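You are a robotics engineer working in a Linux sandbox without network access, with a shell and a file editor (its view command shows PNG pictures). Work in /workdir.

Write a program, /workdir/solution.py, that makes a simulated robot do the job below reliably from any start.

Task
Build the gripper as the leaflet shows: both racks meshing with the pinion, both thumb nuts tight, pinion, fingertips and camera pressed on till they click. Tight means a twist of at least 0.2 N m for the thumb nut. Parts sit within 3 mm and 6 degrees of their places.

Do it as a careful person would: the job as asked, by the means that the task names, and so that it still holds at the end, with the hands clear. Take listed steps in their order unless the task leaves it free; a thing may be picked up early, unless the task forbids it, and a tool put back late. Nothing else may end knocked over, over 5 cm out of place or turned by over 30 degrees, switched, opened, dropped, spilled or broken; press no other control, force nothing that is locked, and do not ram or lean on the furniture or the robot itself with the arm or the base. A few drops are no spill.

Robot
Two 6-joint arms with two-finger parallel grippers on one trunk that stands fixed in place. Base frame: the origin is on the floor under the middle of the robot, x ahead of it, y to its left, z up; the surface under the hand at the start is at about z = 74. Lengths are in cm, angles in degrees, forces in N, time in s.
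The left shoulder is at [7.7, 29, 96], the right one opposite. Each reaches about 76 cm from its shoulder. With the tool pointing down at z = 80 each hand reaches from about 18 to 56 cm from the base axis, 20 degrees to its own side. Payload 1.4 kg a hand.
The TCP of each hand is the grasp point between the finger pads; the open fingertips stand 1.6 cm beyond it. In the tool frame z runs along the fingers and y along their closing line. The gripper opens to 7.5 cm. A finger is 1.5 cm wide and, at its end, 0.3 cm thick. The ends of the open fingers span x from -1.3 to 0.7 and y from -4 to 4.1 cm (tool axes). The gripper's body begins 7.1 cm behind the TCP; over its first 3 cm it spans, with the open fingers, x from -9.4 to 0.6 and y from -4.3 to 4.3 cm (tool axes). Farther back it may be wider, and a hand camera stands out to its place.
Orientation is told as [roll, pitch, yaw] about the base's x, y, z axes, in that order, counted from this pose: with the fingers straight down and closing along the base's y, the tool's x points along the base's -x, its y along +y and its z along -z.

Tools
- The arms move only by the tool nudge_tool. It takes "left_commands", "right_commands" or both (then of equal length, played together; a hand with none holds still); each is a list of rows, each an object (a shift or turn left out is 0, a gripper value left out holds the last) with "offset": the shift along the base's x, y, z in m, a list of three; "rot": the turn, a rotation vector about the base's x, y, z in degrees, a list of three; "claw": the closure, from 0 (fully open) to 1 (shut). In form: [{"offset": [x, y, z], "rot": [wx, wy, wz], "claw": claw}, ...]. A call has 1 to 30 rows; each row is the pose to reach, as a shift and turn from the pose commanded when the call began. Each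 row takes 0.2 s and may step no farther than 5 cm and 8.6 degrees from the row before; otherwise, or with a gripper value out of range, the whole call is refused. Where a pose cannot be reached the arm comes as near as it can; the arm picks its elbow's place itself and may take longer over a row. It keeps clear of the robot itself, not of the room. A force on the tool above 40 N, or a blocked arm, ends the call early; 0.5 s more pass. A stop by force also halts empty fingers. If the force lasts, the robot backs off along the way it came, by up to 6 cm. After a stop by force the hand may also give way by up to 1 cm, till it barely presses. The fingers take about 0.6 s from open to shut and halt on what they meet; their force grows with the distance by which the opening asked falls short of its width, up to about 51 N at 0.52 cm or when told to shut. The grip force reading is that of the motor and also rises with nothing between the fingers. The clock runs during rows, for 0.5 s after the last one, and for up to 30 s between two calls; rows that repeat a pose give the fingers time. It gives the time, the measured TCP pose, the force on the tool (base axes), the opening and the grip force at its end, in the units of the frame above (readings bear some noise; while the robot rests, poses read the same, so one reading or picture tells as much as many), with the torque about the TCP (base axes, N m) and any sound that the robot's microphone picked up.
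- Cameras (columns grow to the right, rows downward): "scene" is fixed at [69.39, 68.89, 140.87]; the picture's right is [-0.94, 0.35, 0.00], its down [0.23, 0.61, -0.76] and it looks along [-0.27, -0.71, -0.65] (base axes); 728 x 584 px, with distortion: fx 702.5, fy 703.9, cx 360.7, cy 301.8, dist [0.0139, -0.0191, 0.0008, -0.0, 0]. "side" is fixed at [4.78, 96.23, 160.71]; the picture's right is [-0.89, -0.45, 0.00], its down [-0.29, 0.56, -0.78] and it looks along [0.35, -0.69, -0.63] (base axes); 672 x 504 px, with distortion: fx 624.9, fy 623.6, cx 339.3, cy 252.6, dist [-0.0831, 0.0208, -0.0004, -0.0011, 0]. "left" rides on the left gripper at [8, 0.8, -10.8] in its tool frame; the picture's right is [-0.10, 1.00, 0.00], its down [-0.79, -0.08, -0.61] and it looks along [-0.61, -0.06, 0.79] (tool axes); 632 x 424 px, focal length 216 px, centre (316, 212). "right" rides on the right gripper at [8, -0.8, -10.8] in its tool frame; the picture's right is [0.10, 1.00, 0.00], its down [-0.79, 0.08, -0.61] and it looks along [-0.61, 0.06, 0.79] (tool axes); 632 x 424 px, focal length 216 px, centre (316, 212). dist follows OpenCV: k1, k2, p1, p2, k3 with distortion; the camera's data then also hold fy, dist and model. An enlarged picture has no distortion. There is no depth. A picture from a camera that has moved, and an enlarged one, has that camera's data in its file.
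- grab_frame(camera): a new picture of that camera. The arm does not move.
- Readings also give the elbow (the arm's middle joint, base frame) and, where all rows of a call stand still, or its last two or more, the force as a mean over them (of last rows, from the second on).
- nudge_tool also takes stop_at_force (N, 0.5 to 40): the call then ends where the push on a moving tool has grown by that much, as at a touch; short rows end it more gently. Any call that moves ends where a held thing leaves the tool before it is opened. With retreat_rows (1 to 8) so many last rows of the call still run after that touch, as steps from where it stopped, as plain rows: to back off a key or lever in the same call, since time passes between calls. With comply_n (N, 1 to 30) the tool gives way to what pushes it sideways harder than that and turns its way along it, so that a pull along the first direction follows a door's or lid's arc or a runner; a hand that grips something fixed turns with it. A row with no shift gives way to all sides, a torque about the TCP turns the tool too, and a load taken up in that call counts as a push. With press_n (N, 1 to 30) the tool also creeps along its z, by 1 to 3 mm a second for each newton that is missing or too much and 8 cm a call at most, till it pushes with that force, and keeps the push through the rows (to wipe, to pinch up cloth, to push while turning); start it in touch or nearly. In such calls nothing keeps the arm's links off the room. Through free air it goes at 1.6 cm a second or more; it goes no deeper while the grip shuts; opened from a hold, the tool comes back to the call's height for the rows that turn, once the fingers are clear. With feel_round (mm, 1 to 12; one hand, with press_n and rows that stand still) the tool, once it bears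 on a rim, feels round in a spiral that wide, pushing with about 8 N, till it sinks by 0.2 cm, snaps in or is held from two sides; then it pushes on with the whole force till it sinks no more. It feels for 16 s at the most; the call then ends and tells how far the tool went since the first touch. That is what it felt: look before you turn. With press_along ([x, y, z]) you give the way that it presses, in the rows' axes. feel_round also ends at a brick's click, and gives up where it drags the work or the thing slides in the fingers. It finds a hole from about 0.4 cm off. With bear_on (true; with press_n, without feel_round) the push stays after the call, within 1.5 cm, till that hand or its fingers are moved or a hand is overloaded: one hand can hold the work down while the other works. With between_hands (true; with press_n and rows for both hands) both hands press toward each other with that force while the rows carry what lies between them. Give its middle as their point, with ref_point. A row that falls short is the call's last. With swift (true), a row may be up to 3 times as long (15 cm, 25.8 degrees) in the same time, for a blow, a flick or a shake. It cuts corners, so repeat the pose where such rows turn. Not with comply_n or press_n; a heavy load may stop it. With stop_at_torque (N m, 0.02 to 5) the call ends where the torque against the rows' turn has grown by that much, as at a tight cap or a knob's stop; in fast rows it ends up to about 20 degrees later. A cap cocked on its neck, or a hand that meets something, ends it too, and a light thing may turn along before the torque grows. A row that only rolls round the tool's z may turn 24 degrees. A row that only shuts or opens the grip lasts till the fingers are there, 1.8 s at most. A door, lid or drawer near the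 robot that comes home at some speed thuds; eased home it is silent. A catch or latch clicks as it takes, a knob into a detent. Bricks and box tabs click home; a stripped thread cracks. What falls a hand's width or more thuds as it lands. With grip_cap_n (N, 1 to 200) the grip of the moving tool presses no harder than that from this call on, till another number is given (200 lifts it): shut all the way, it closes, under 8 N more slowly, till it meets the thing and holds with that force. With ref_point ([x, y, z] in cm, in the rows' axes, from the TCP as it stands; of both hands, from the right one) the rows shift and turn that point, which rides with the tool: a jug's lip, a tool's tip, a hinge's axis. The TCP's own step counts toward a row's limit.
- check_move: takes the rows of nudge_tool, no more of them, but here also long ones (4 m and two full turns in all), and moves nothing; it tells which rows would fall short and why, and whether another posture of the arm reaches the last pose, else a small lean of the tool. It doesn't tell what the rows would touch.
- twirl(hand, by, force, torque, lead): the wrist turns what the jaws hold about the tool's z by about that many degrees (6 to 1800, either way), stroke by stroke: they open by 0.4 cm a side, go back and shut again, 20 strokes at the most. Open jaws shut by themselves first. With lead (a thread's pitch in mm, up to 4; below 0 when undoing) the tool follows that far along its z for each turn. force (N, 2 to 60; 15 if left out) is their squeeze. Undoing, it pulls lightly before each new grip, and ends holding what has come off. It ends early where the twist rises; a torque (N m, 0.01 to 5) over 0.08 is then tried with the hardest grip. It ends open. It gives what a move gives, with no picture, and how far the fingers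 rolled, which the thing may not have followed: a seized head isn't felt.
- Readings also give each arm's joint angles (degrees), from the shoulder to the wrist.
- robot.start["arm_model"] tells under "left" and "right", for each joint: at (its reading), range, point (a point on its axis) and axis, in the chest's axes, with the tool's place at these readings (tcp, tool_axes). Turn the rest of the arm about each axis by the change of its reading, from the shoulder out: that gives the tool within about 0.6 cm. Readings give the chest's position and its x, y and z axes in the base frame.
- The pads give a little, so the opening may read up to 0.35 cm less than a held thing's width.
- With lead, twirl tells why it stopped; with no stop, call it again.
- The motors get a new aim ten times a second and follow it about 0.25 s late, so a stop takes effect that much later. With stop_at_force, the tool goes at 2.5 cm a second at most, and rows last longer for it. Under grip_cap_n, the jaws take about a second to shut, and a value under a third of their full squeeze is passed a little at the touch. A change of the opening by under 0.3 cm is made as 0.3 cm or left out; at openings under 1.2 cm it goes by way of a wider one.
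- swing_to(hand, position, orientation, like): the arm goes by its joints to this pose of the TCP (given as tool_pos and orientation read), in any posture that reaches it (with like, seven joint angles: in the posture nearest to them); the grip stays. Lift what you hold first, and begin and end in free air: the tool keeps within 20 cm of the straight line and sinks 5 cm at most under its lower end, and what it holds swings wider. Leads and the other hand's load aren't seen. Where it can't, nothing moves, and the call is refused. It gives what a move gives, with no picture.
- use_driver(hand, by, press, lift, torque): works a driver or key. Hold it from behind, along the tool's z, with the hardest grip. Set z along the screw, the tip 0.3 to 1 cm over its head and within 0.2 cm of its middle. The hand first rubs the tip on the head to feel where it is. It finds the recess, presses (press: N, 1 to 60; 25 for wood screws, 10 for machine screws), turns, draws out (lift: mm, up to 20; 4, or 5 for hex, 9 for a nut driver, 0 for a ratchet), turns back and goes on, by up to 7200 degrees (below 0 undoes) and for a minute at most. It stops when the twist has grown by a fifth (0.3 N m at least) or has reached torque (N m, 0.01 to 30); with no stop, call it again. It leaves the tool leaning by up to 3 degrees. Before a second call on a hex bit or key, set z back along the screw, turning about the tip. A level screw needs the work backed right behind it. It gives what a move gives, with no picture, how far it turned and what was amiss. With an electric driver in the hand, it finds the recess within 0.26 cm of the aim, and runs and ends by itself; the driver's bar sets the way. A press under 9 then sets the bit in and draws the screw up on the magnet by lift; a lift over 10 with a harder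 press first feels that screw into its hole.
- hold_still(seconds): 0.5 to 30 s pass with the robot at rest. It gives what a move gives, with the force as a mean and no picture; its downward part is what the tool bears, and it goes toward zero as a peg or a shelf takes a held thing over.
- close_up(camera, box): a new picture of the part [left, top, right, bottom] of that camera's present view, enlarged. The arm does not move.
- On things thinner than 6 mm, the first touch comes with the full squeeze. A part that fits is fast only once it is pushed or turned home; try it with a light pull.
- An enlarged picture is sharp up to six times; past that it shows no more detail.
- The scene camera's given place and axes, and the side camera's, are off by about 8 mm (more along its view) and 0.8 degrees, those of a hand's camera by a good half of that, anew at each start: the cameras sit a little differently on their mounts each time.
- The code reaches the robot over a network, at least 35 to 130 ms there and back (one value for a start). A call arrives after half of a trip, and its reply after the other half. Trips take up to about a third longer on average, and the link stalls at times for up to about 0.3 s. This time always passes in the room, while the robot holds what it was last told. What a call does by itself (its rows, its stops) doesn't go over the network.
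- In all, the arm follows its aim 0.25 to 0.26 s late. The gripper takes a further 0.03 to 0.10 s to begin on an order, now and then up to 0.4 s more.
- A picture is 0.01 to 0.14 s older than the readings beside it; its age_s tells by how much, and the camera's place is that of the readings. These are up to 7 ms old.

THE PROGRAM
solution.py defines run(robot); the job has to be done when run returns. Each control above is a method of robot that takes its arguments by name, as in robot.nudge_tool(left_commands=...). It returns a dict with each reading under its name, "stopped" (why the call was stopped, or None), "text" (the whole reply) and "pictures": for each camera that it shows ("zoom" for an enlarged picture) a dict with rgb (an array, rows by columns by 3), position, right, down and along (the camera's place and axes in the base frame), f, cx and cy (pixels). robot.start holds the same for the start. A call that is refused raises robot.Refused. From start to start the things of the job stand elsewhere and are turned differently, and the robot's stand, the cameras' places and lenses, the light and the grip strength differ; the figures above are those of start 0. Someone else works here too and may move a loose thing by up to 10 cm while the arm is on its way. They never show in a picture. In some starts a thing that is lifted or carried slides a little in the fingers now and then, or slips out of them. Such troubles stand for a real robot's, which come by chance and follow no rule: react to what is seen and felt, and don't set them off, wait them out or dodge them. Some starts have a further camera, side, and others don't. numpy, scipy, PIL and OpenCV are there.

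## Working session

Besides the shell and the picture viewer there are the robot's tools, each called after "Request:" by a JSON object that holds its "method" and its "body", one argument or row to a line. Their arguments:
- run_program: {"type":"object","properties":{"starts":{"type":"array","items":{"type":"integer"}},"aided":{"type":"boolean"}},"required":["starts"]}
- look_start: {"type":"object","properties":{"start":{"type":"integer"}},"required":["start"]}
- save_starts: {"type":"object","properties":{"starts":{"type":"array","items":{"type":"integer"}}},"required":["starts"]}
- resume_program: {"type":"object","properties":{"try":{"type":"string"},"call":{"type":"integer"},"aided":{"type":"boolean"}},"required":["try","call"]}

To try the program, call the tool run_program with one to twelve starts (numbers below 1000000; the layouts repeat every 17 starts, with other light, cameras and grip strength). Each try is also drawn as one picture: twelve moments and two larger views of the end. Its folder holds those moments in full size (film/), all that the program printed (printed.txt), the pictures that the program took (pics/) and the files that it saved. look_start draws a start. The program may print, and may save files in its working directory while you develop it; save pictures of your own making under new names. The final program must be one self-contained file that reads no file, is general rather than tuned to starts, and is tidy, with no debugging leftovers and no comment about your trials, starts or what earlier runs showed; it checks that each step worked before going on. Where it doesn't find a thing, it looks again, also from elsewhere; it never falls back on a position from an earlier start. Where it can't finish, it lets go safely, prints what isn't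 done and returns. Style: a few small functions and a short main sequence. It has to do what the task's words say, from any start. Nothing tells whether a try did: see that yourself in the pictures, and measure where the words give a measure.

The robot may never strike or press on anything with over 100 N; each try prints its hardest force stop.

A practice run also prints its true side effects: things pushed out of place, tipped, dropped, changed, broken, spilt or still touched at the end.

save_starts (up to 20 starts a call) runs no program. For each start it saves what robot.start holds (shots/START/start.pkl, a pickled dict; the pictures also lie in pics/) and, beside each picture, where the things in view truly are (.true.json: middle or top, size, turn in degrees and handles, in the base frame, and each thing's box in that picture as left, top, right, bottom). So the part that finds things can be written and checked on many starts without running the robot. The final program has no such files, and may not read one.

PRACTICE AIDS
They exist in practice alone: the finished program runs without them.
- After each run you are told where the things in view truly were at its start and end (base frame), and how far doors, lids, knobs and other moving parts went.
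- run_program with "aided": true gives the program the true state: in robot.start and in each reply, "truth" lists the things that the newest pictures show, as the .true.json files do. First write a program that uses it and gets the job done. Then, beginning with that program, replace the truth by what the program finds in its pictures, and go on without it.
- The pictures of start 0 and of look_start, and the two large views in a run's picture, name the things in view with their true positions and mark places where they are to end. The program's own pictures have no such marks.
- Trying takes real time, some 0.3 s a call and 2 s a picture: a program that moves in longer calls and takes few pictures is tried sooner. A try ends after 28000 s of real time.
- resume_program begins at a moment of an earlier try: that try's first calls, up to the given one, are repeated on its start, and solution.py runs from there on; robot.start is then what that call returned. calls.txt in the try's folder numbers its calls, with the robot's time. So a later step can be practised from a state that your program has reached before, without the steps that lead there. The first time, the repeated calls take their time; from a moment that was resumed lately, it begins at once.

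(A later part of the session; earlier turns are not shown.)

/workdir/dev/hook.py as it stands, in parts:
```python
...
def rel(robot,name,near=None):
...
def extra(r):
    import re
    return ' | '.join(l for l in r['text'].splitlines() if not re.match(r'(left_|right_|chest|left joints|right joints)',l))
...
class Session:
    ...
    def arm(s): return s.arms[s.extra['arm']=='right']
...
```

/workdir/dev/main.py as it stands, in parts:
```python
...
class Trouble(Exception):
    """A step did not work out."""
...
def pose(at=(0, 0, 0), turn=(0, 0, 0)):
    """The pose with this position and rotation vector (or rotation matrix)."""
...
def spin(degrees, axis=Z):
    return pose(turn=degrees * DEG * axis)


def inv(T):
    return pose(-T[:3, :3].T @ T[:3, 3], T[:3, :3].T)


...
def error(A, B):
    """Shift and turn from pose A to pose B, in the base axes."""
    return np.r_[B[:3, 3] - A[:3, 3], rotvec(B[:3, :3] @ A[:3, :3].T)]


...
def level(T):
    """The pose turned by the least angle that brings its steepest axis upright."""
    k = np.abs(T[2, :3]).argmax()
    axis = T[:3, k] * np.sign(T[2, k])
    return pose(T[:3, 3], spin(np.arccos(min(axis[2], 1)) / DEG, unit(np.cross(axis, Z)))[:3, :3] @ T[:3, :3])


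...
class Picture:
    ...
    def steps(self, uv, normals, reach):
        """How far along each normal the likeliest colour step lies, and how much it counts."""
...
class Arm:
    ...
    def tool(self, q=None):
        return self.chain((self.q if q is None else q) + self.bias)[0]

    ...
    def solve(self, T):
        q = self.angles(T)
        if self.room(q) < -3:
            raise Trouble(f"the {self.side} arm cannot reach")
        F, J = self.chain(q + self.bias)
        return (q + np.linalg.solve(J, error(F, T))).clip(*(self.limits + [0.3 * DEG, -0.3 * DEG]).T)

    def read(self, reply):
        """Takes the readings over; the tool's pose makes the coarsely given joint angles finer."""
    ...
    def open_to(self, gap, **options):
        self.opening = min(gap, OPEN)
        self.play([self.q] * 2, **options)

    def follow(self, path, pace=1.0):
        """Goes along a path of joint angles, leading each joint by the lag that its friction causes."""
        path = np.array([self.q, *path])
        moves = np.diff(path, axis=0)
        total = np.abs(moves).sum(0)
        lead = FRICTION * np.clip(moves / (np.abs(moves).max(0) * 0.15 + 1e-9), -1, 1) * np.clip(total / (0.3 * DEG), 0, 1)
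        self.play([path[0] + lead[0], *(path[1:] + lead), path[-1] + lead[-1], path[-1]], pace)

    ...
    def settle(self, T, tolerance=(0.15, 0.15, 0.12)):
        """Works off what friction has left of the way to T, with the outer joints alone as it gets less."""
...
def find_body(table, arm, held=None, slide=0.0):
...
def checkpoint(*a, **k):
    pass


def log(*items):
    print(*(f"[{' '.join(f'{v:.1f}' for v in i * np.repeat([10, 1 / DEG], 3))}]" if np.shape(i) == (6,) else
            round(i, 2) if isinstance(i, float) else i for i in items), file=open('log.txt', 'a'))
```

```bash
cd /workdir && cat src/e_find.py src/f_plan.py
```

```text
# ---------------------------------------------------------------- finding things

def measure(arm, shapes, T, spread, slide=0.0, blockers=()):
    """Looks closely at a group of shapes that should be near pose T; gives its pose and a score."""
    picture = arm.look(np.vstack([apply(T @ at, shape.vertices) for shape, at in shapes]), 0.5 + slide)
    start = picture.slide(shapes, T, slide, blockers, level_=True)[0] if slide else T
    reaches = (24, 16, 12, 8, 5, 3, 2, 2)[2 * (spread[0] < 1):]
    return picture.fit(shapes, start, spread, reaches, blockers, start, np.eye(4))


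def views_of(arm, point, count):
    """Arm postures, as unlike each other as can be, from which the camera sees the point well."""
    random, found = np.random.default_rng(0), []
    for _ in range(1500):
        at = [*point[:2], TABLE] + random.uniform([-22, -18, 14], [6, 18, 22])
        T = tool_pose(at, random.uniform(-130, 130), random.uniform(-25, 35))
        seen, q = apply(inv(T @ arm.mount), point), arm.angles(T)
        in_view = abs(seen[0]) < 0.6 * seen[2] and -0.55 * seen[2] < seen[1] < -0.05 * seen[2]
        if in_view and np.linalg.norm(seen) < 36 and at[0] > 25 and arm.room(q) > 10 and q[2] > 45 * DEG:
            found.append(q)
    chosen = [min(found, key=lambda q: np.abs(q - arm.q).sum())]
    while len(chosen) < count:
        chosen.append(max(found, key=lambda q: np.linalg.norm((chosen - q) * [2, 2, 2, 1.5, 1.5, 0.7], axis=1).min()))
    return sorted(chosen, key=lambda q: q[5])


def adjust(arms, sightings, marks):
    """Fits the joints' offsets and the marks' places to sightings: (arm, angles, mark, its pose in the camera)."""
    def placed(x):
        return [pose([dx, dy, 0]) @ T @ spin(turn) for T, (dx, dy, turn) in zip(marks, x[12:].reshape(-1, 3))]

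    def misfit(x):
        bias, places = dict(zip(arms, x[:12].reshape(2, 6))), placed(x)
        misses = [change(places[mark], arm.chain(q + bias[arm])[0] @ arm.mount @ seen) / np.repeat([0.12, 0.3 * DEG], 3)
                  for arm, q, mark, seen in sightings]
        return np.concatenate([*misses, x[:12] / (2 * DEG), x[12:] / 10])
    x = least_squares(misfit, np.r_[arms[0].bias, arms[1].bias, np.zeros(3 * len(marks))], loss="soft_l1", x_scale="jac").x
    arms[0].bias, arms[1].bias, marks[:] = x[:6], x[6:12], placed(x)


def calibrate(table, arms, cover):
    """Finds each arm's joint offsets by looking at the cover plate from several postures."""
    sightings, marks = [], [cover.T]
    for arm in arms:
        make_way(table, arms, arm)
        for k, q in enumerate(views_of(arm, cover.middle, 7)):
            table.travel(arm, arm.tool(q))
            T, score = measure(arm, alone("cover"), marks[-1], [2, 2, 2, 0.06, 0.06, 0.1], 4 if k < 3 else 1.5)
            if score > 0.5:
                sightings.append((arm, arm.q, len(marks) - 1, inv(arm.lens.camera) @ T))
                adjust(arms, sightings, marks)
    cover.T = marks[-1]
# ---------------------------------------------------------------- choosing hands and grasps

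# Where a part can be pinched: the closing axis, the width and the point.
GRIPS = dict(body=[(Y, 5.8, (0, 0, 2.5))],
             servo=[(Y, 2.0, (1, 0, 3.45))],
             pinion=[(Y, 2.7, (0, 0, 0.72))],
             bearing=[(Y, 2.2, (0, 0, 0.62))],
             rack=[(Y, 0.81, (1.79, 0, 3.7)), (X, 1.14, (1.79, 0, 3.7))],
             spacer=[(Y, 1.4, (0, 0, 1.5))],
             cover=[(Y, 5.8, (0, 0, 0.3))],
             nut=[(Y, 2.5, (0, 0, 0.85))],
             finger=[(X, 1.29, (0, 1.87, 2.8)), (Y, 1.77, (0, 1.87, 2.8))],
             tip=[(Y, 2.28, (0, 0, 1.4))],
             camera=[(X, 2.2, (0, 0, 1.7))])
# In how many turns about its upright axis a part looks the same.
TURNS = dict(pinion=16, bearing=24, spacer=24, nut=24, cover=2, tip=2, camera=2)
STROKE = 180  # degrees by which a thumb nut is turned between two grips


def twins(name):
    count = TURNS.get(name, 1)
    return np.array([spin(360 * k / count) for k in range(count)])


def grasps(name):
    """The tool's poses in the part's frame, all round each closing axis, and the width held at each."""
    poses, widths = [], []
    for (axis, width, point), flip, angle in product(GRIPS[name], (1, -1), range(0, 360, 10)):
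        along = spin(angle, axis)[:3, :3] @ (X if axis[2] else -Z)
        slant = abs((angle + 45) % 90 - 45) * DEG
        beyond = (0.5 - 0.6 * np.sin(slant)) / np.cos(slant)
        poses.append(pose(point + along * (beyond - 1.55), np.c_[np.cross(flip * axis, along), flip * axis, along]))
        widths.append(width)
    return np.array(poses), np.array(widths)


def laid(name, R, xy):
    """The part resting on the table with this orientation and with its middle over xy."""
    T, shape = pose(turn=R[:3, :3]), SHAPES[name]
    return pose([*(xy - apply(T, shape.middle)[:2]), TABLE - apply(T, shape.vertices)[:, 2].min()]) @ T


def free_spots(table, thing):
    """Places in easy reach that are as far as can be from all other things."""
    grid = np.array(list(product(range(26, 52, 2), range(-36, 38, 2), [TABLE + 0.3])))
    gaps = np.min([other.shape.distance(apply(inv(other.T), grid)) for other in table.things(thing)], 0)
    gaps = np.minimum(gaps, cv2.distanceTransform((table.heights == 0).astype(np.uint8), cv2.DIST_L2, 3)[table.cell(grid)])
    spots = []
    while len(spots) < 12 and gaps.max() > thing.shape.radius + 1.5:
        spots.append(grid[gaps.argmax(), :2])
        gaps[np.linalg.norm(grid[:, :2] - spots[-1], axis=1) < 7] = 0
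    return spots


def strain(arm, tools, lift):
    """How awkward these tool poses are for the arm, if it also has to rise from them; inf if out of reach."""
    cost = np.full(tools.shape[:-2], np.inf)
    lean = np.arccos(-tools[..., 2, 2].clip(-1, 1)) / DEG
    camera = tools[..., 0, :3] @ arm.mount[:3, 3] + tools[..., 0, 3]
    usable = (np.abs(tools[..., 2, 1]) < 0.15) & (lean < 62) & (camera > 17)
    low, high = arm.angles(tools[usable]), arm.angles(raised(tools[usable], lift))
    room = np.minimum(arm.room(low), arm.room(high))
    stretch = np.nan_to_num(50 - np.minimum(low[:, 2], high[:, 2]) / DEG).clip(0)
    cost[usable] = np.where(room > 3, (lean[usable] / 30) ** 2 + ((16 - room).clip(0) / 10) ** 2 + (stretch / 20) ** 2, np.inf)
    return cost


def fits(table, thing, T, grasp, width, spare):
    """Whether the hand, opened wider than the part by `spare`, can come down round the part at pose T."""
    if thing.shape.distance(apply(grasp, hand_points(width + 0.2)[0])).min() < 0:
        return False
    points, room = hand_points(min(width + spare, OPEN))
    return all(table.clearance(apply(raised(T @ grasp, up), points), room, table.things(thing)) > 0
               and off_plank(raised(T @ grasp, 2 * up)) for up in (0, 1.5, 3))


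def plan(table, arms, thing, seat):
    """The first move on the part's best way to its seat, which may lead by places on the table.

    Gives the arm, the part's pose (of those that look alike), the grasp, its width, where the part
    goes, and whether that is the seat.
    """
    name, (holds, widths) = thing.name, grasps(thing.name)
    upright, count = thing.T[2, 2] > 0.9, TURNS.get(name, 1)
    postures = [spin(yaw) for yaw in range(0, 360 // count, 30)]
    postures += [] if upright else [spin(yaw) @ level(thing.T) for yaw in range(0, 360, 30)]
    places = [thing.T, *(laid(name, R, xy) for xy in free_spots(table, thing) for R in postures), seat]
    poses = np.array(places)[:, None] @ twins(name)
    tools = poses[:, :, None] @ holds
    cost = np.concatenate([strain(arm, tools, 6) for arm in arms], -1)
    hull = hand_points(3)[0][ConvexHull(hand_points(3)[0]).vertices]
    cost[np.tile((tools[..., 2, :3] @ hull.T).min(-1) + tools[..., 2, 3] < TABLE + 0.05, 2)] = np.inf
    cost[-1] *= 3
    if name == "nut":
        cost[-1][np.tile(tools[-1, ..., 2, 2] > -0.99, 2)] = np.inf
        cost[-1] = np.max([np.roll(cost[-1], k, 0) for k in range(STROKE // 15 + 1)], 0)
    checked = set()
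    while True:
        best, rest = cost.min(1), np.r_[np.full(len(places) - 1, np.inf), 0]
        for _ in range(4):
            onward = (best + rest[:, None])[1:]
            total = best + onward.min(0) + 4
            rest[:-1] = total.min(1)[:-1]
        if rest[0] == np.inf:
            raise Trouble(f"no way to bring the {name} to its seat")
        stops, here = [], 0
        while here != len(places) - 1:
            g = total[here].argmin()
            there = onward[:, g].argmin() + 1
            stops += [(k, cost[k, :, g].argmin(), g) for k in (here, there)]
            here = there
        for k, twin, g in set(stops) - checked:
            spare = 0.7 if k == len(places) - 1 else 1.6
            if not fits(table, thing, poses[k, twin], holds[g % len(holds)], widths[g % len(holds)], spare):
                cost[k, twin, g] = np.inf
        checked.update(stops)
        if all(cost[stop] < np.inf for stop in stops):
            (_, twin, g), (there, last_twin, _) = stops[:2]
            plan.info = rest[0], len(stops) // 2, len(checked)
            return (arms[g // len(holds)], poses[0, twin], holds[g % len(holds)], widths[g % len(holds)],
                    poses[there, last_twin], len(stops) == 2)


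# ---------------------------------------------------------------- the leaflet's steps

BACK = spin(180)
RACK, STUD = pose([0, -1.875, 2.7]), pose([5.2, 0, 3.2])
FINGER, TIP = pose([1.79, -1.875, 6.15]), pose([1.79, 0, 10.15])
STEPS = [("servo", pose([0, 0, 0.5])), ("pinion", pose([0, 0, 4.4]) @ spin(-2.7)), ("bearing", pose([0, 0, 5.4])),
         ("rack", RACK), ("rack", BACK @ RACK), ("spacer", STUD), ("spacer", BACK @ STUD),
         ("cover", pose([0, 0, 5.5])), ("nut", raised(STUD, 2.95)), ("nut", BACK @ raised(STUD, 2.95)),
         ("finger", FINGER), ("finger", BACK @ FINGER), ("tip", TIP), ("tip", BACK @ TIP),
         ("camera", pose([0, -3.93, 1.72]))]
```

```bash
cd /workdir && cat src/g_job.py dev/hook.py solution.py build.py
```

```text
# ---------------------------------------------------------------- moving parts

def blockers_near(table, thing):
    return [(other.shape, other.T, 0.1) for other in table.things(thing)
            if np.linalg.norm(other.middle - thing.middle) < 14 and other not in table.stands]


def pick(table, arm, thing, grasp, width):
    """Takes the part from the table; gives it as held, with its pose in the tool frame."""
    shapes, blockers = alone(thing.name), blockers_near(table, thing)
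    turn = 1e-3 if TURNS.get(thing.name) == 24 and thing.T[2, 2] > 0.9 else 0.1
    top = apply(thing.T, thing.shape.vertices)[:, 2].max() - apply(thing.T @ grasp, 1.55 * Z)[2]
    arm.opening = min(width + 1.8, OPEN)
    table.travel(arm, raised(thing.T @ grasp, top + 3.0))
    for height, slide in ((top + 0.6, 2.0), (0, 0.5)):
        T, score = measure(arm, shapes, thing.T, [0.4, 0.4, 0.15, 0.006, 0.006, turn], slide, blockers)
        log("pick", thing.name, score, error(thing.T, T))
        if score < 0.3:
            raise Trouble(f"the {thing.name} is not where it was")
        thing.T = T
        arm.line(raised(T @ grasp, height))
    log("arrive", error(arm.tool(), thing.T @ grasp))
    arm.settle(thing.T @ grasp)
    log("settled", error(arm.tool(), thing.T @ grasp))
    arm.open_to(0)
    held = Thing(thing.name, inv(arm.tool()) @ thing.T)
    held.T = pose([0, -(held.T @ grasp)[1, 3], 0]) @ held.T
    log("gap", arm.gap, width)
    table.loose.remove(thing)
    arm.line(raised(arm.tool(), 3.5))
    T, score = measure(arm, shapes, arm.tool() @ held.T, [0.15, 0.15, 0.15, 0.03, 0.03, 0.03])
    log("held", score, change(held.T, inv(arm.tool()) @ T))
    held.T = inv(arm.tool()) @ T
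    return held


def find_body(table, arm, held=None, slide=0.0):
    blockers = [(held.shape, arm.tool() @ held.T, 0.08)] if held else []
    T, score = measure(arm, table.assembly(), table.body, [0.4, 0.4, 0.3, 0.015, 0.015, 0.05], slide, blockers)
    log("body", score, error(table.body, T))
    if score < 0.35:
        raise Trouble("the body is not where it was")
    table.body = T


def let_go(table, arm, held, width):
    """Opens the hand as far as there is room, and rises clear of the part; gives the part as it was left."""
    thing = Thing(held.name, arm.tool() @ held.T)
    spare = next((spare for spare in (1.8, 1.2) if fits(table, thing, thing.T, inv(held.T), width, spare)), 0.7)
    arm.open_to(width + spare)
    top = apply(thing.T, thing.shape.vertices)[:, 2].max() - apply(arm.tool(), 1.55 * Z)[2]
    arm.line(raised(arm.tool(), top + 2.5))
    return thing


def put_down(table, arm, held, width, goal):
    table.travel(arm, raised(goal @ inv(held.T), 2.5), held)
    arm.line(raised(goal @ inv(held.T), -0.1))
    log("put", error(arm.tool() @ held.T, goal))
    table.loose.append(let_go(table, arm, held, width))
    return table.loose[-1]


# How far above its seat a part meets what guides it.
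ENTRY = dict(servo=2.65, pinion=0.48, bearing=0.8, rack=0.82, spacer=4.3, cover=2.0, nut=1.35, finger=1.35, tip=2.0, camera=1.1)
CLICKS = ("pinion", "tip", "camera")


def enter(table, arm, held, at):
    """Starts the held part into its guide; `at` is its seat in the body's frame."""
    round_ = TURNS.get(held.name) == 24
    for attempt in range(6):
        mouth = raised(table.body @ at, ENTRY[held.name])
        miss, gap = arm.miss(held.T, mouth, round_)[1], (arm.tool() @ held.T)[2, 3] - mouth[2, 3]
        if attempt == 0 or np.abs(miss[:2]).max() > 0.35 or np.linalg.norm(miss[3:5]) > 2 * DEG:
            arc = arm.chain(arm.solve(mouth @ inv(held.T)) + arm.bias)[1][:3, 1]
            if gap < 1:
                arm.line(raised(mouth, 1.4) @ inv(held.T))
            arm.line(pose(arc / arc[2] * 0.45) @ mouth @ inv(held.T))
        find_body(table, arm, held)
        mouth = raised(table.body @ at, ENTRY[held.name])
        tries = arm.trim(held.T, mouth, round_, 0.045)
        miss, gap = arm.miss(held.T, mouth, round_)[1], (arm.tool() @ held.T)[2, 3] - mouth[2, 3]
        arm.dip(gap + 0.55)
        sunk = mouth[2, 3] - (arm.tool() @ held.T)[2, 3]
        log("enter", tries, miss, "gap", gap, "sunk", sunk, error(arm.tool() @ held.T, mouth), arm.sounds)
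        if sunk > min(0.3, 0.4 * ENTRY[held.name]):
            return
        arm.dip(-sunk - 0.45)
    raise Trouble(f"the {held.name} does not go in")


def fit_in(table, arm, held, width, goal):
    """Brings the held part to its seat and leaves it there."""
    at = inv(table.body) @ goal
    table.travel(arm, raised(goal @ inv(held.T), ENTRY[held.name] + 2.5), held)
    find_body(table, arm, held, 1.5)
    checkpoint("hover", arm=arm.side, held=held, width=width, at=at)
    seat(table, arm, held, width, at)


def seat(table, arm, held, width, at):
    arm.sounds = ""
    enter(table, arm, held, at)
    checkpoint("entered", arm=arm.side, held=held, width=width, at=at)
    if (arm.tool() @ held.T)[2, 3] - (table.body @ at)[2, 3] > 0.25:
        arm.line(raised(table.body @ at, -0.1) @ inv(held.T), 0.7)
    log("down", error(arm.tool() @ held.T, table.body @ at))
    for force in (18, 28) if held.name in CLICKS else ():
        if "snap" not in arm.sounds:
            arm.press((arm.tool() @ held.T)[:3, 3], force)
            log("pressed", error(arm.tool() @ held.T, table.body @ at))
    let_go(table, arm, held, width)
    table.built.append((held.name, at))
    find_body(table, arm)
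    T, score = measure(arm, alone(held.name), table.body @ at, [0.2, 0.2, 0.2, 0.03, 0.03, 0.1],
                       blockers=[(shape, table.body @ T, 0.0) for shape, T in table.assembly()[:-1]])
    log("seated", score, change(at, inv(table.body) @ T))


def build_in(table, arms, name, at):
    thing = min((thing for thing in table.loose if thing.name == name), key=lambda thing: np.linalg.norm(thing.middle - table.body[:3, 3]))
    while True:
        arm, thing.T, grasp, width, goal, last = plan(table, arms, thing, table.body @ at)
        log("==", name, arm.side, last, plan.info[1], "lean", np.arccos(-(thing.T @ grasp)[2, 2]) / DEG, np.arccos(-(goal @ grasp)[2, 2]) / DEG)
        make_way(table, arms, arm)
        held = pick(table, arm, thing, grasp, width)
        if last:
            return fit_in(table, arm, held, width, goal)
        thing = put_down(table, arm, held, width, goal)


def checkpoint(*a, **k):
    pass


def log(*items):
    print(*(f"[{' '.join(f'{v:.1f}' for v in i * np.repeat([10, 1 / DEG], 3))}]" if np.shape(i) == (6,) else
            round(i, 2) if isinstance(i, float) else i for i in items), file=open('log.txt', 'a'))
"""development wrapper: records pictures, prints, and draws overlays"""
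import sys,pickle,time,cv2,numpy as np,os
import main as M
np.set_printoptions(precision=2,suppress=True,linewidth=200)
NAMES={'gripper body':'body','servo':'servo','ball bearing':'bearing','cover plate':'cover','gear rack':'rack','black spacer':'spacer','gripper finger':'finger','brass pinion':'pinion','thumb nut':'nut','rubber fingertip':'tip','wrist camera':'camera'}
def draw(pic,items,gamma=.7,k=1,crop=False,text=''):
    im=cv2.resize((255*(pic.rgb[...,::-1]/255.)**gamma).astype(np.uint8),None,fx=k,fy=k,interpolation=cv2.INTER_CUBIC);U=[np.zeros((0,2))]
    for i,(shape,T) in enumerate(items):
        P,uv,N=pic.edges(shape,T,[(s,t,.02) for j,(s,t) in enumerate(items) if j!=i]);U.append(uv)
        if not len(P): continue
        d,w=pic.steps(uv,N,2)
        for p,ok in zip((uv+.5)*k-.5,(np.abs(d)<1.3)&(w>0)): cv2.circle(im,tuple(np.round(p*16).astype(int)),10,(0,255,255) if ok else (255,0,255),-1,cv2.LINE_AA,4)
    U=np.vstack(U)*k
    if crop and len(U): a=np.maximum(U.min(0)-25,0).astype(int);b=(U.max(0)+25).astype(int);im=im[a[1]:b[1],a[0]:b[0]].copy()
    cv2.putText(im,text,(3,14),0,.45,(255,255,255),1,cv2.LINE_AA);return im
def pack(pic): return dict(rgb=pic.rgb,f=pic.f,cx=pic.centre[0]+.5,cy=pic.centre[1]+.5,right=pic.camera[:3,0],down=pic.camera[:3,1],along=pic.camera[:3,2],position=pic.camera[:3,3])
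import json,glob
def true_pose(t):
    n=NAMES[t['name']];yaw=t['yaw']+dict(rack=180,finger=180,tip=255).get(n,0)
    R=M.spin(yaw)
    if t['tilt']>45 or (n in('tip','camera') and t['foot_top_z'][1]-t['foot_top_z'][0]<2): R=R@(M.spin(90,M.Y) if n=='tip' else M.spin(90,M.X))
    return n,M.raised(M.laid(n,R,np.array(t['centre'][:2])),t['foot_top_z'][0]-74)
def true_things(s):
    th={}
    for f in glob.glob(f'/workdir/shots/{s%17}/pics/*.true.json'):
        for t in json.load(open(f))['things']: th[(t['name'],tuple(t['centre']))]=t
    return list(th.values())
def true_table(things):
    tb=M.Table()
    for t in things:
        n,T=true_pose(t)
        if n=='body': tb.body=T;continue
        tb.loose.append(M.Thing(n,T))
        if n in M.STANDS: tb.stands.append(M.Thing('stand',T,M.STANDS[n][1]))
    return tb
class Fake:
    def __init__(s,n): s.start=pickle.load(open(f'/workdir/shots/{n}/start.pkl','rb'))
def show(T):
    l=np.degrees(np.arccos(np.clip(abs(T[2,2]),0,1)));return '(%.2f %.2f %.2f y%.1f t%.1f)'%(*T[:3,3],np.degrees(np.arctan2(T[1,0],T[0,0])),l)
def err(e): return '[%.1f %.1f %.1f mm|%.1f %.1f %.1f]'%(*(e[:3]*10),*np.degrees(e[3:]))
import copy
class Proxy:
    "counts calls, keeps the last truth"
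    def __init__(s,robot,n=0): s._r=robot;s.start=robot.start;s.n=n;s.truth=robot.start.get('truth',[]);s.last=None;s.pics=0
    def __getattr__(s,k):
        if k.startswith('_'): raise AttributeError(k)
        f=getattr(s._r,k)
        def g(**a):
            s.n+=1;r=f(**a);s.last=r;s.pics+=k in('close_up','grab_frame')
            if r.get('truth'): s.truth=r['truth']
            with open('replies.txt','a') as o: o.write(f"#{s.n} {k} {({x:y for x,y in a.items() if 'commands' not in x})} rows={len(a.get('left_commands',a.get('right_commands',[])))}\n{r['text']}\n")
            return r
        return g
def save(fn,robot,state):
    for a in state['arms']: a.robot=None
    pickle.dump((robot.n,state),open(fn,'wb'))
    for a in state['arms']: a.robot=robot
    print('saved',fn,'call',robot.n)
def load(fn,robot):
    n,state=pickle.load(open(fn,'rb'));robot=Proxy(robot,n)
    for a in state['arms']: a.robot=robot
    return robot,state
def start_no(): return int(os.getcwd().split('start')[-1].split('_')[0])
FITS=[]
_fit=M.Picture.fit
def fit(self,shapes,T,*a,**k):
    r=_fit(self,shapes,T,*a,**k)
    if KEEP[0]: FITS.append((self,shapes,r[0],r[1]))
    return r
KEEP=[False];M.Picture.fit=fit
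def sheet(fn='fits.png',n=4,w=380,sel=slice(None)):
    from plot import grid
    ims=[]
    for i,(p,sh,T,sc) in list(enumerate(FITS))[sel]:
        im=draw(p,[(s,T@at) for s,at in sh],crop=True)[::-1,::-1];k=min(w/im.shape[1],w*.75/im.shape[0]);im=cv2.resize(im,None,fx=k,fy=k,interpolation=cv2.INTER_AREA)
        cv2.putText(im,f'{i} {sc:.2f}',(3,14),0,.45,(255,255,255),1,cv2.LINE_AA);ims.append(im)
    if ims: grid(ims,n,fn)
def rel(robot,name,near=None):
    "true centre of a part in the body frame"
    b=[t for t in robot.truth if t['name']=='gripper body']
    if not b: return None
    B=true_pose(b[0])[1];o=[]
    for t in robot.truth:
        if NAMES.get(t['name'])==name:
            c=M.apply(M.inv(B),np.array(t['centre']))
            if np.linalg.norm(c[:2])<9: o.append('(%.2f %.2f foot %.1f top %.1f yaw %.0f tilt %.0f)'%(c[0],c[1],t['foot_top_z'][0]-74,t['foot_top_z'][1]-74,(t['yaw']-b[0]['yaw']+180)%360-180,t['tilt']))
    return ' '.join(o)+' body %s %s'%(b[0]['centre'],b[0]['yaw'])
def extra(r):
    import re
    return ' | '.join(l for l in r['text'].splitlines() if not re.match(r'(left_|right_|chest|left joints|right joints)',l))
def window(robot,tb,arm,held,at,rim,n=14,spread=.09,round_=False,gap=.35,seed=0):
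    "pecks at random offsets; prints the offset in the seat's axes and how deep it went"
    rng=np.random.default_rng(seed);out=[]
    for i in range(n):
        off=M.pose([*(rng.uniform(-spread,spread,2)*(i>0)),0])
        tgt=lambda:M.raised(tb.body@at@off,rim)
        step,miss=arm.miss(held.T,tgt(),round_);h=(arm.tool()@held.T)[2,3]-tgt()[2,3]
        e=M.error(arm.tool()@held.T,tgt())
        if np.abs(miss[:2]).max()>.35 or np.linalg.norm(e[3:5])>.03 or h<.12 or h>1.0:
            arm.line(M.raised(tgt()@M.inv(held.T),1.3));J=arm.jacobian()[:3,1]
            arm.line(M.pose(J/J[2]*gap)@tgt()@M.inv(held.T));print('  re-approach',err(arm.miss(held.T,tgt(),round_)[1]))
        M.find_body(tb,arm,held)
        k=arm.trim(held.T,tgt(),round_);R=(tb.body@at)[:3,:3]
        step,miss=arm.miss(held.T,M.raised(tb.body@at,rim),round_);h=(arm.tool()@held.T)[2,3]-tgt()[2,3];q0=arm.q
        arm.dip(h+.5);e=M.error(arm.tool()@held.T,M.raised(tb.body@at,rim));dq=np.degrees(arm.q-q0)
        print(i,'trims',k,'off %5.2f %5.2f mm yaw %.1f h %.1f -> sunk %.1f at %.1f %.1f'%(*(-10*R.T@miss[:3])[:2],-np.degrees(miss[5]),h*10,e[2]*10,*(-10*R.T@e[:3])[:2]),dq.round(1),extra(robot.last)[9:])
        if e[2]>.15: arm.line(M.raised(tb.body@at@M.inv(held.T),rim+gap+.1))
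        else: arm.dip(-(e[2]+gap))
class Session:
    "state of a development run, with checkpoints"
    def __init__(s,robot,fn=None):
        s.t0=time.time();KEEP[0]=True
        if fn: s.robot,S=load('/workdir/runs/'+fn,robot);s.__dict__.update(S);s.table.built[1:]=[(n,a if M.TURNS.get(n,1)==1 else M.pose(a[:3,3],old[1][:3,:3])) for (n,a),old in zip(M.STEPS,s.table.built[1:])]
        else:
            s.robot=robot=Proxy(robot);s.arms=[M.Arm(robot,h) for h in('left','right')];s.table=tb=true_table(true_things(start_no()));s.step=0;s.extra={}
            [a.find_mount() for a in s.arms]
            cover=[t for t in tb.loose if t.name=='cover'][0];T0=cover.T
            M.calibrate(tb,s.arms,cover);D=cover.T@M.inv(T0)
            for t in tb.loose+tb.stands:
                if t is not cover: t.T=D@t.T
            tb.body=D@tb.body;FITS.clear()
        M.checkpoint=s.checkpoint
    def checkpoint(s,tag,**k):
        for a in s.arms: a.robot=None;a.reply=None
        pickle.dump((s.robot.n,dict(arms=s.arms,table=s.table,step=s.step,extra=k)),open(f'{s.step}{tag}_{s.robot.n}.pkl','wb'))
        for a in s.arms: a.robot=s.robot
    def arm(s): return s.arms[s.extra['arm']=='right']
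    def steps(s,end):
        try:
            if s.extra:
                e=s.extra;M.seat(s.table,s.arm(),e['held'],e['width'],e['at']);M.log('TRUE',rel(s.robot,e['held'].name));s.step+=1
            while s.step<end:
                s.checkpoint('begin');name,at=M.STEPS[s.step]
                M.build_in(s.table,s.arms,name,at);M.log('TRUE',rel(s.robot,name),'real %.0f'%(time.time()-s.t0));s.step+=1
            s.checkpoint('begin')
        except M.Trouble as e: print('TROUBLE',e,rel(s.robot,M.STEPS[s.step][0]))
        finally: sheet(n=6,w=250)
import sys; sys.path.insert(0,'/workdir/dev')
from hook import *
from main import *
def seat(tb,arm,held,width,at):
    robot=arm.robot
    def tell(tag):
        r=robot.last;arm.look(apply(tb.body@at,SHAPES['nut'].vertices),1.5);log(tag,error(arm.tool()@held.T,tb.body@at),arm.gap,np.degrees(arm.q).round().tolist(),r[arm.side+'_torque'],extra(r),rel(robot,'nut'))
    try: enter(tb,arm,held,at)
    except Trouble as e: log(e);arm.dip(.7)
    tell('entered');M.checkpoint('entered',arm=arm.side,held=held,width=width,at=at)
    for by in(360,1080,1800):
        t=time.time();arm.read(robot.twirl(hand=arm.side,by=by,lead=1.0,torque=.3));tell('twirl %d %.0f s'%(by,time.time()-t))
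    raise Trouble('end')
M.seat=seat
def run(robot):
    s=Session(robot,'022_start7/8begin_273.pkl');s.steps(9)
import glob,sys
s='\n\n'.join(open(f).read().rstrip('\n')+'\n' for f in sorted(glob.glob('/workdir/src/*.py')))
open('/workdir/dev/main.py','w').write(s)
if sys.argv[1:]==['final']: open('/workdir/solution.py','w').write(s)
```

View /workdir/leaflet.png

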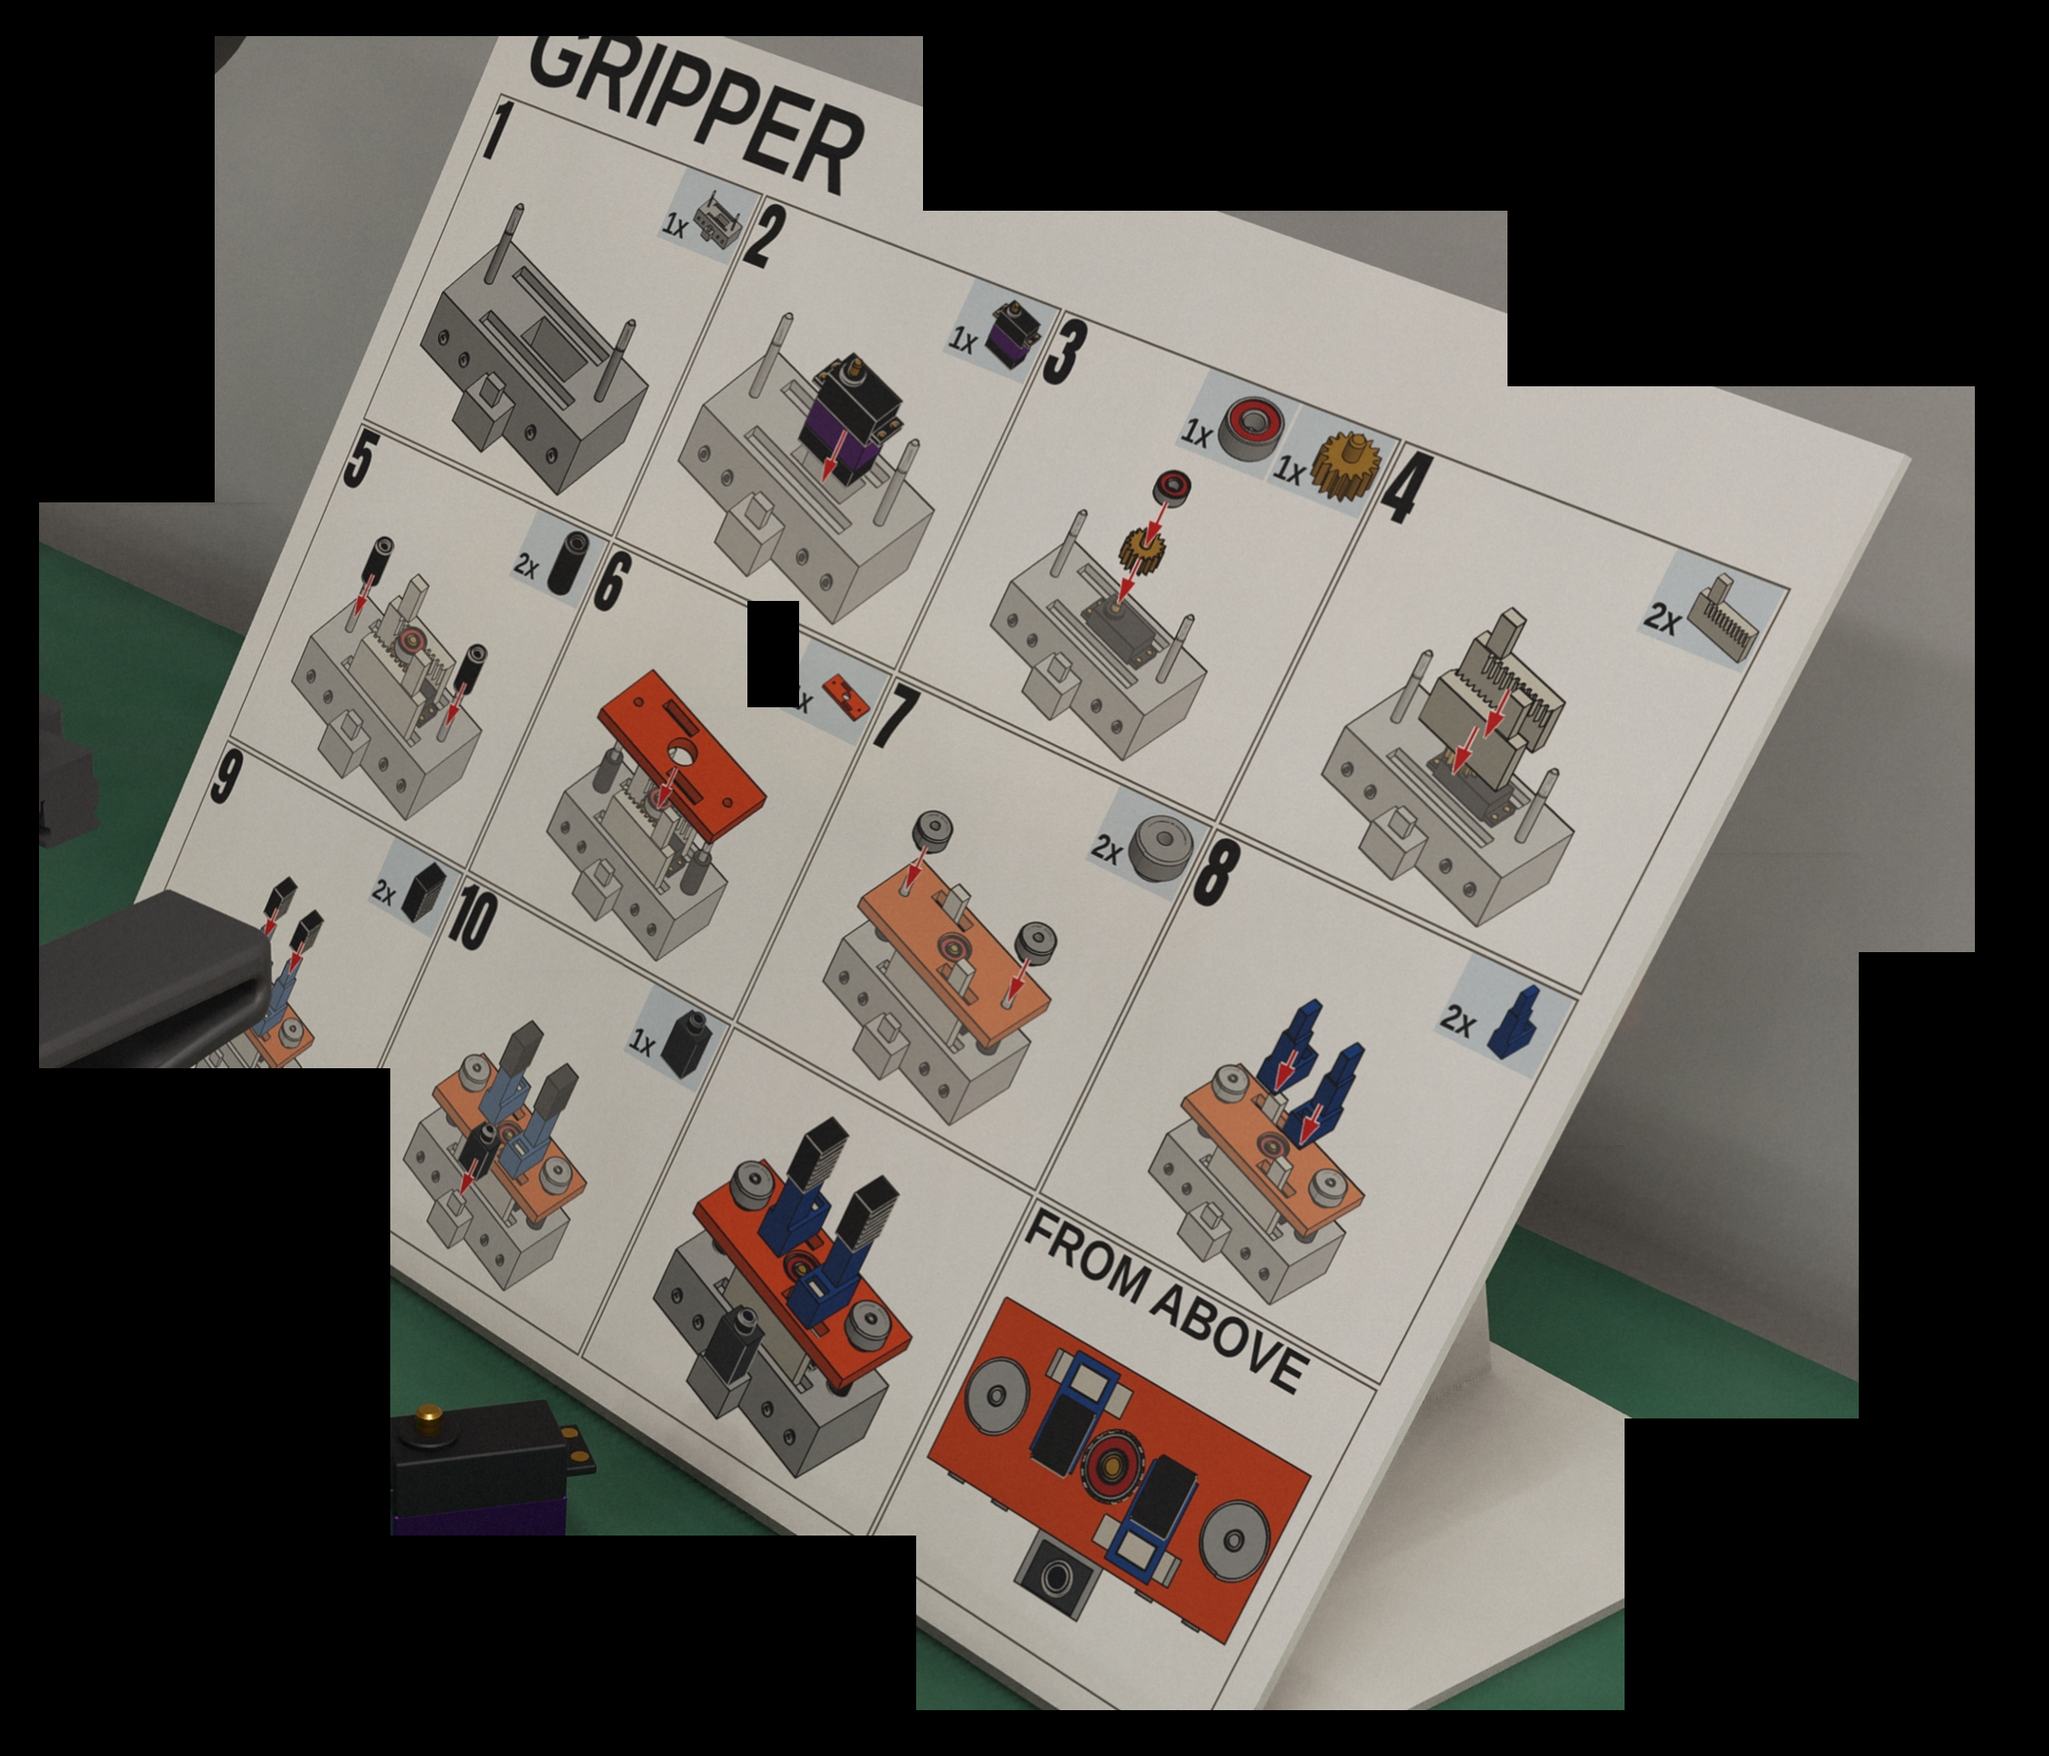

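```bash
cd /workdir && ls runs/024_start7 && cat runs/024_start7/log.txt && grep -A14 twirl runs/024_start7/replies.txt | cut -c1-400 | head -70; cat dev/plot.py dev/t_plan.py
```

```text
8begin_273.pkl
8entered_309.pkl
8hover_303.pkl
calls.txt
film
film.png
fits.png
log.txt
pics
printed.txt
replies.txt
solution.py
== nut left False 2 lean 10.0 10.0
pick nut 0.61 [-3.7 0.2 0.9 0.1 0.0 -0.0]
pick nut 0.53 [0.2 -0.3 -0.5 0.2 0.0 0.0]
arrive [2.5 -1.8 0.4 -0.2 -0.7 -0.2]
settled [0.0 -0.4 1.1 -0.2 0.1 0.1]
gap 2.38 2.5
held 0.58 [0.2 -0.1 -0.5 -0.5 0.8 0.0]
put [0.2 0.0 -0.4 0.0 -0.1 0.0]
== nut left True 1 lean 0.1 0.21
pick nut 0.58 [2.2 1.6 0.0 0.0 -0.2 0.0]
pick nut 0.51 [-0.1 0.6 0.2 0.0 -0.4 -0.0]
arrive [2.0 0.2 0.3 -0.2 -0.2 0.2]
settled [1.1 0.1 0.1 -0.3 0.0 0.2]
gap 2.38 2.5
held 0.54 [0.4 -0.0 0.6 0.3 1.2 0.0]
body 0.6 [0.4 0.1 -1.1 -0.1 -0.1 0.1]
body 0.59 [-0.0 -0.2 -0.1 -0.1 -0.0 -0.0]
enter 2 [0.3 -0.0 -0.0 -0.7 -0.9 0.1] gap 0.35 sunk 0.64 [1.3 1.5 6.4 -0.4 -1.6 0.2] 
entered [1.3 1.5 -7.1 -0.4 -1.6 0.2] 2.38 [30.0 200.0 1180.0 2406.4 5156.6 3838.8] [-0.21, -0.18, 0.05] t: 481.5 (5.16 -0.01 foot 6.8 top 8.1 yaw -119 tilt 0) body [39.0, 20.6, 77.8] 120.0
twirl 360 79 s [-4.2 -4.4 -9.0 1.1 4.9 -165.9] 7.45 [180.0 130.0 1270.0 2291.8 5271.2 -6417.1] [0.04, -0.05, 0.05] t: 549.4 | fingers rolled: 182.0 | strokes: 4 (5.13 -0.00 foot 6.7 top 8.0 yaw 64 tilt 0) body [39.4, 20.5, 77.8] 116.0
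twirl 1080 33 s [-4.5 2.5 -0.4 0.3 3.5 -161.1] 2.38 [180.0 140.0 1280.0 2234.5 5213.9 -6646.3] [-0.16, -0.02, 0.2] t: 576.4 | fingers rolled: 3.0 | strokes: 3 | stopped: the arm has no room for the strokes (5.22 -0.05 foot 6.7 top 8.0 yaw 64 tilt 0) body [39.4, 20.5, 77.8] 116.0
twirl 1800 54 s [-7.6 -0.7 -0.3 1.2 4.2 -161.6] 2.41 [180.0 140.0 1280.0 2177.2 5271.2 -6646.3] [-0.06, 0.04, 0.22] t: 608.2 | fingers rolled: 3.0 | strokes: 3 | stopped: the arm has no room for the strokes (5.22 -0.05 foot 6.7 top 8.0 yaw 62 tilt 0) body [39.4, 20.5, 77.8] 116.0
#310 twirl {'hand': 'left', 'by': 360, 'lead': 1.0, 'torque': 0.3} rows=0
t: 549.4
left_tool_pos: [35.63, 25.36, 82.81]
left_orientation: [-1.4, 1.8, -129.7]
left_wrist_force: [0.2, -0.6, 3.3]
left_mean force: [-0.02, -0.6, 3.42]
left_torque: [0.04, -0.05, 0.05]
left_finger_gap: 7.45
left_grip_force: 0.0
left_joint angles: [18.0, 13.1, 0.0, 127.3, 40.3, 92.2, -111.7]
left_elbow: [13.63, 27.49, 121.7]
right_tool_pos: [19.4, -53.71, 98.15]
right_orientation: [-2.1, -9.8, -61.5]
right_wrist_force: [0.0, -0.5, 0.0]
right_mean force: [0.06, 0.06, 0.03]
--
#312 twirl {'hand': 'left', 'by': 1080, 'lead': 1.0, 'torque': 0.3} rows=0
t: 576.4
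left_tool_pos: [35.68, 24.72, 81.96]
left_orientation: [-1.4, 0.8, -134.5]
left_wrist_force: [5.3, -1.0, -0.4]
left_torque: [-0.16, -0.02, 0.2]
left_finger_gap: 2.38
left_grip_force: 14.3
left_joint angles: [18.4, 14.3, 0.0, 127.8, 38.8, 91.3, -116.1]
left_elbow: [14.11, 27.31, 121.61]
right_tool_pos: [19.4, -53.71, 98.15]
right_orientation: [-2.1, -9.8, -61.5]
right_wrist_force: [-0.3, -0.5, 0.2]
right_torque: [0.0, 0.0, 0.01]
right_finger_gap: 7.5
--
#314 twirl {'hand': 'left', 'by': 1800, 'lead': 1.0, 'torque': 0.3} rows=0
t: 608.2
left_tool_pos: [35.98, 25.02, 81.95]
left_orientation: [-1.2, 1.5, -134.0]
left_wrist_force: [5.2, -2.1, -0.9]
left_torque: [-0.06, 0.04, 0.22]
left_finger_gap: 2.41
left_grip_force: 9.1
left_joint angles: [17.9, 14.4, 0.0, 128.0, 38.0, 91.9, -116.1]
left_elbow: [14.11, 27.39, 121.59]
right_tool_pos: [19.4, -53.71, 98.15]
right_orientation: [-2.1, -9.8, -61.5]
right_wrist_force: [-0.6, -0.1, -0.4]
right_torque: [0.0, -0.01, 0.01]
right_finger_gap: 7.5
import numpy as np,cv2
def panel(series,w=420,h=300,title='',xl=None,yl=None,line=False):
    im=np.full((h,w,3),255,np.uint8)
    X=np.concatenate([np.asarray(s[0],float) for s in series]);Y=np.concatenate([np.asarray(s[1],float) for s in series])
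    xl=xl or (X.min(),X.max());yl=yl or (Y.min(),Y.max())
    f=lambda x,y:(int(35+(x-xl[0])/(xl[1]-xl[0]+1e-9)*(w-45)),int(h-18-(y-yl[0])/(yl[1]-yl[0]+1e-9)*(h-35)))
    for ax,l in enumerate((xl,yl)):
        st=10**np.floor(np.log10((l[1]-l[0]+1e-9)/3));st*=[1,2,5][int(np.searchsorted([7,15],(l[1]-l[0])/st))]
        for t in np.arange(np.ceil(l[0]/st)*st,l[1]+1e-9,st):
            a,b=(f(t,yl[0]),f(t,yl[1])) if ax==0 else (f(xl[0],t),f(xl[1],t))
            cv2.line(im,a,b,(220,220,220));cv2.putText(im,'%g'%round(t,6),(a[0]-8,h-4) if ax==0 else (0,a[1]+4),0,.35,(0,0,0))
    for s,c in zip(series,[(255,0,0),(0,0,255),(0,150,0),(0,140,255),(200,0,200),(0,0,0)]*3):
        P=[f(x,y) for x,y in zip(*s)]
        for p in P: cv2.circle(im,p,2,c,-1)
        if line: cv2.polylines(im,[np.array(P)],0,c)
    cv2.putText(im,title,(40,12),0,.45,(0,0,0));return im
def grid(ims,n,fn='/workdir/m.png'):
    h=max(i.shape[0] for i in ims);w=max(i.shape[1] for i in ims)
    ims=[cv2.copyMakeBorder(i,0,h-i.shape[0],0,w-i.shape[1],0) for i in ims];ims+=[ims[0]*0]*(-len(ims)%n)
    cv2.imwrite(fn,np.vstack([np.hstack(ims[i:i+n]) for i in range(0,len(ims),n)]))
import sys,time;from hook import *
for s in map(int,sys.argv[1:]) if sys.argv[1:] else range(17):
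    r=Fake(s);arms=[M.Arm(r,h) for h in('left','right')];tb=true_table(true_things(s));out=[];t0=time.time();tot=0
    for name,at in M.STEPS:
        opts=[]
        for th in [t for t in tb.loose if t.name==name]:
            try: p=M.plan(tb,arms,th,tb.body@at);opts.append((M.plan.info,th,p))
            except M.Trouble: opts.append(((99,0,0),th,None))
        info,th,p=min(opts,key=lambda o:o[0][0]);tb.loose.remove(th);tb.built.append((name,at));tot+=info[1]
        out.append(f"{name[:3]}{'X' if p is None else p[0].side[0].upper()}{info[1]}:{info[0]-4*info[1]:.0f}")
    print(s,' '.join(out),tot,f'{time.time()-t0:.0f}s')
```

```bash
cd /workdir && python3 - <<'E'
import re
s=open('src/c_arm.py').read()
s=s.replace('''    def follow(self, path, pace=1.0):''','''    def follow(self, path, pace=1.0, **options):''').replace('''path[-1] + lead[-1], path[-1]], pace)''','''path[-1] + lead[-1], path[-1]], pace, **options)''')
open('src/c_arm.py','w').write(s)
E
python3 build.py
cat > solution.py <<'E'
import sys; sys.path.insert(0,'/workdir/dev')
from hook import *
from main import *
def rolled(arm,start,axis,deg,sink=0,step=7.0):
    return [arm.solve(pose(axis-sink*s*Z)@spin(deg*s)@pose(-axis)@start) for s in np.linspace(0,1,int(abs(deg)/step)+2)[1:]]
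def seat(tb,arm,held,width,at):
    robot=arm.robot
    def tell(tag,r=None):
        r=r or robot.last;log(tag,error(arm.tool()@held.T,tb.body@at),arm.gap,r[arm.side+'_grip_force'],np.degrees(arm.q).round().tolist(),r[arm.side+'_torque'],extra(r),rel(robot,'nut'),'real %.0f'%(time.time()-t0))
    t0=time.time()
    yaw=level(arm.tool()@held.T);yaw[:3,3]=0
    h=(arm.tool()@held.T)[2,3]-(tb.body@at)[2,3];tell('start')
    for k in range(18):
        axis=(tb.body@at)[:3,3]
        try: arm.follow(rolled(arm,arm.tool(),axis,-180,.05),grip_cap_n=14,stop_at_torque=.15)
        except Trouble as e: log(e);tell('stopped');M.checkpoint('seated',arm=arm.side,held=held,width=width,at=at);break
        r=robot.last
        arm.open_to(width+.9,grip_cap_n=200);find_body(tb,arm);tell('end',r)
        h-=.05
        goal=lambda:pose((tb.body@at)[:3,3]+max(h,0)*Z)@yaw@inv(held.T)
        axis=(tb.body@at)[:3,3]
        arm.follow(rolled(arm,goal(),axis,-180)[::-1][1:]+[arm.solve(goal())])
        find_body(tb,arm);arm.settle(goal());tell('back')
        arm.open_to(0,grip_cap_n=14)
    raise Trouble('end')
M.seat=seat
def run(robot):
    s=Session(robot,'024_start7/8entered_309.pkl');s.steps(9)
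E
```

```text
(no output)
```

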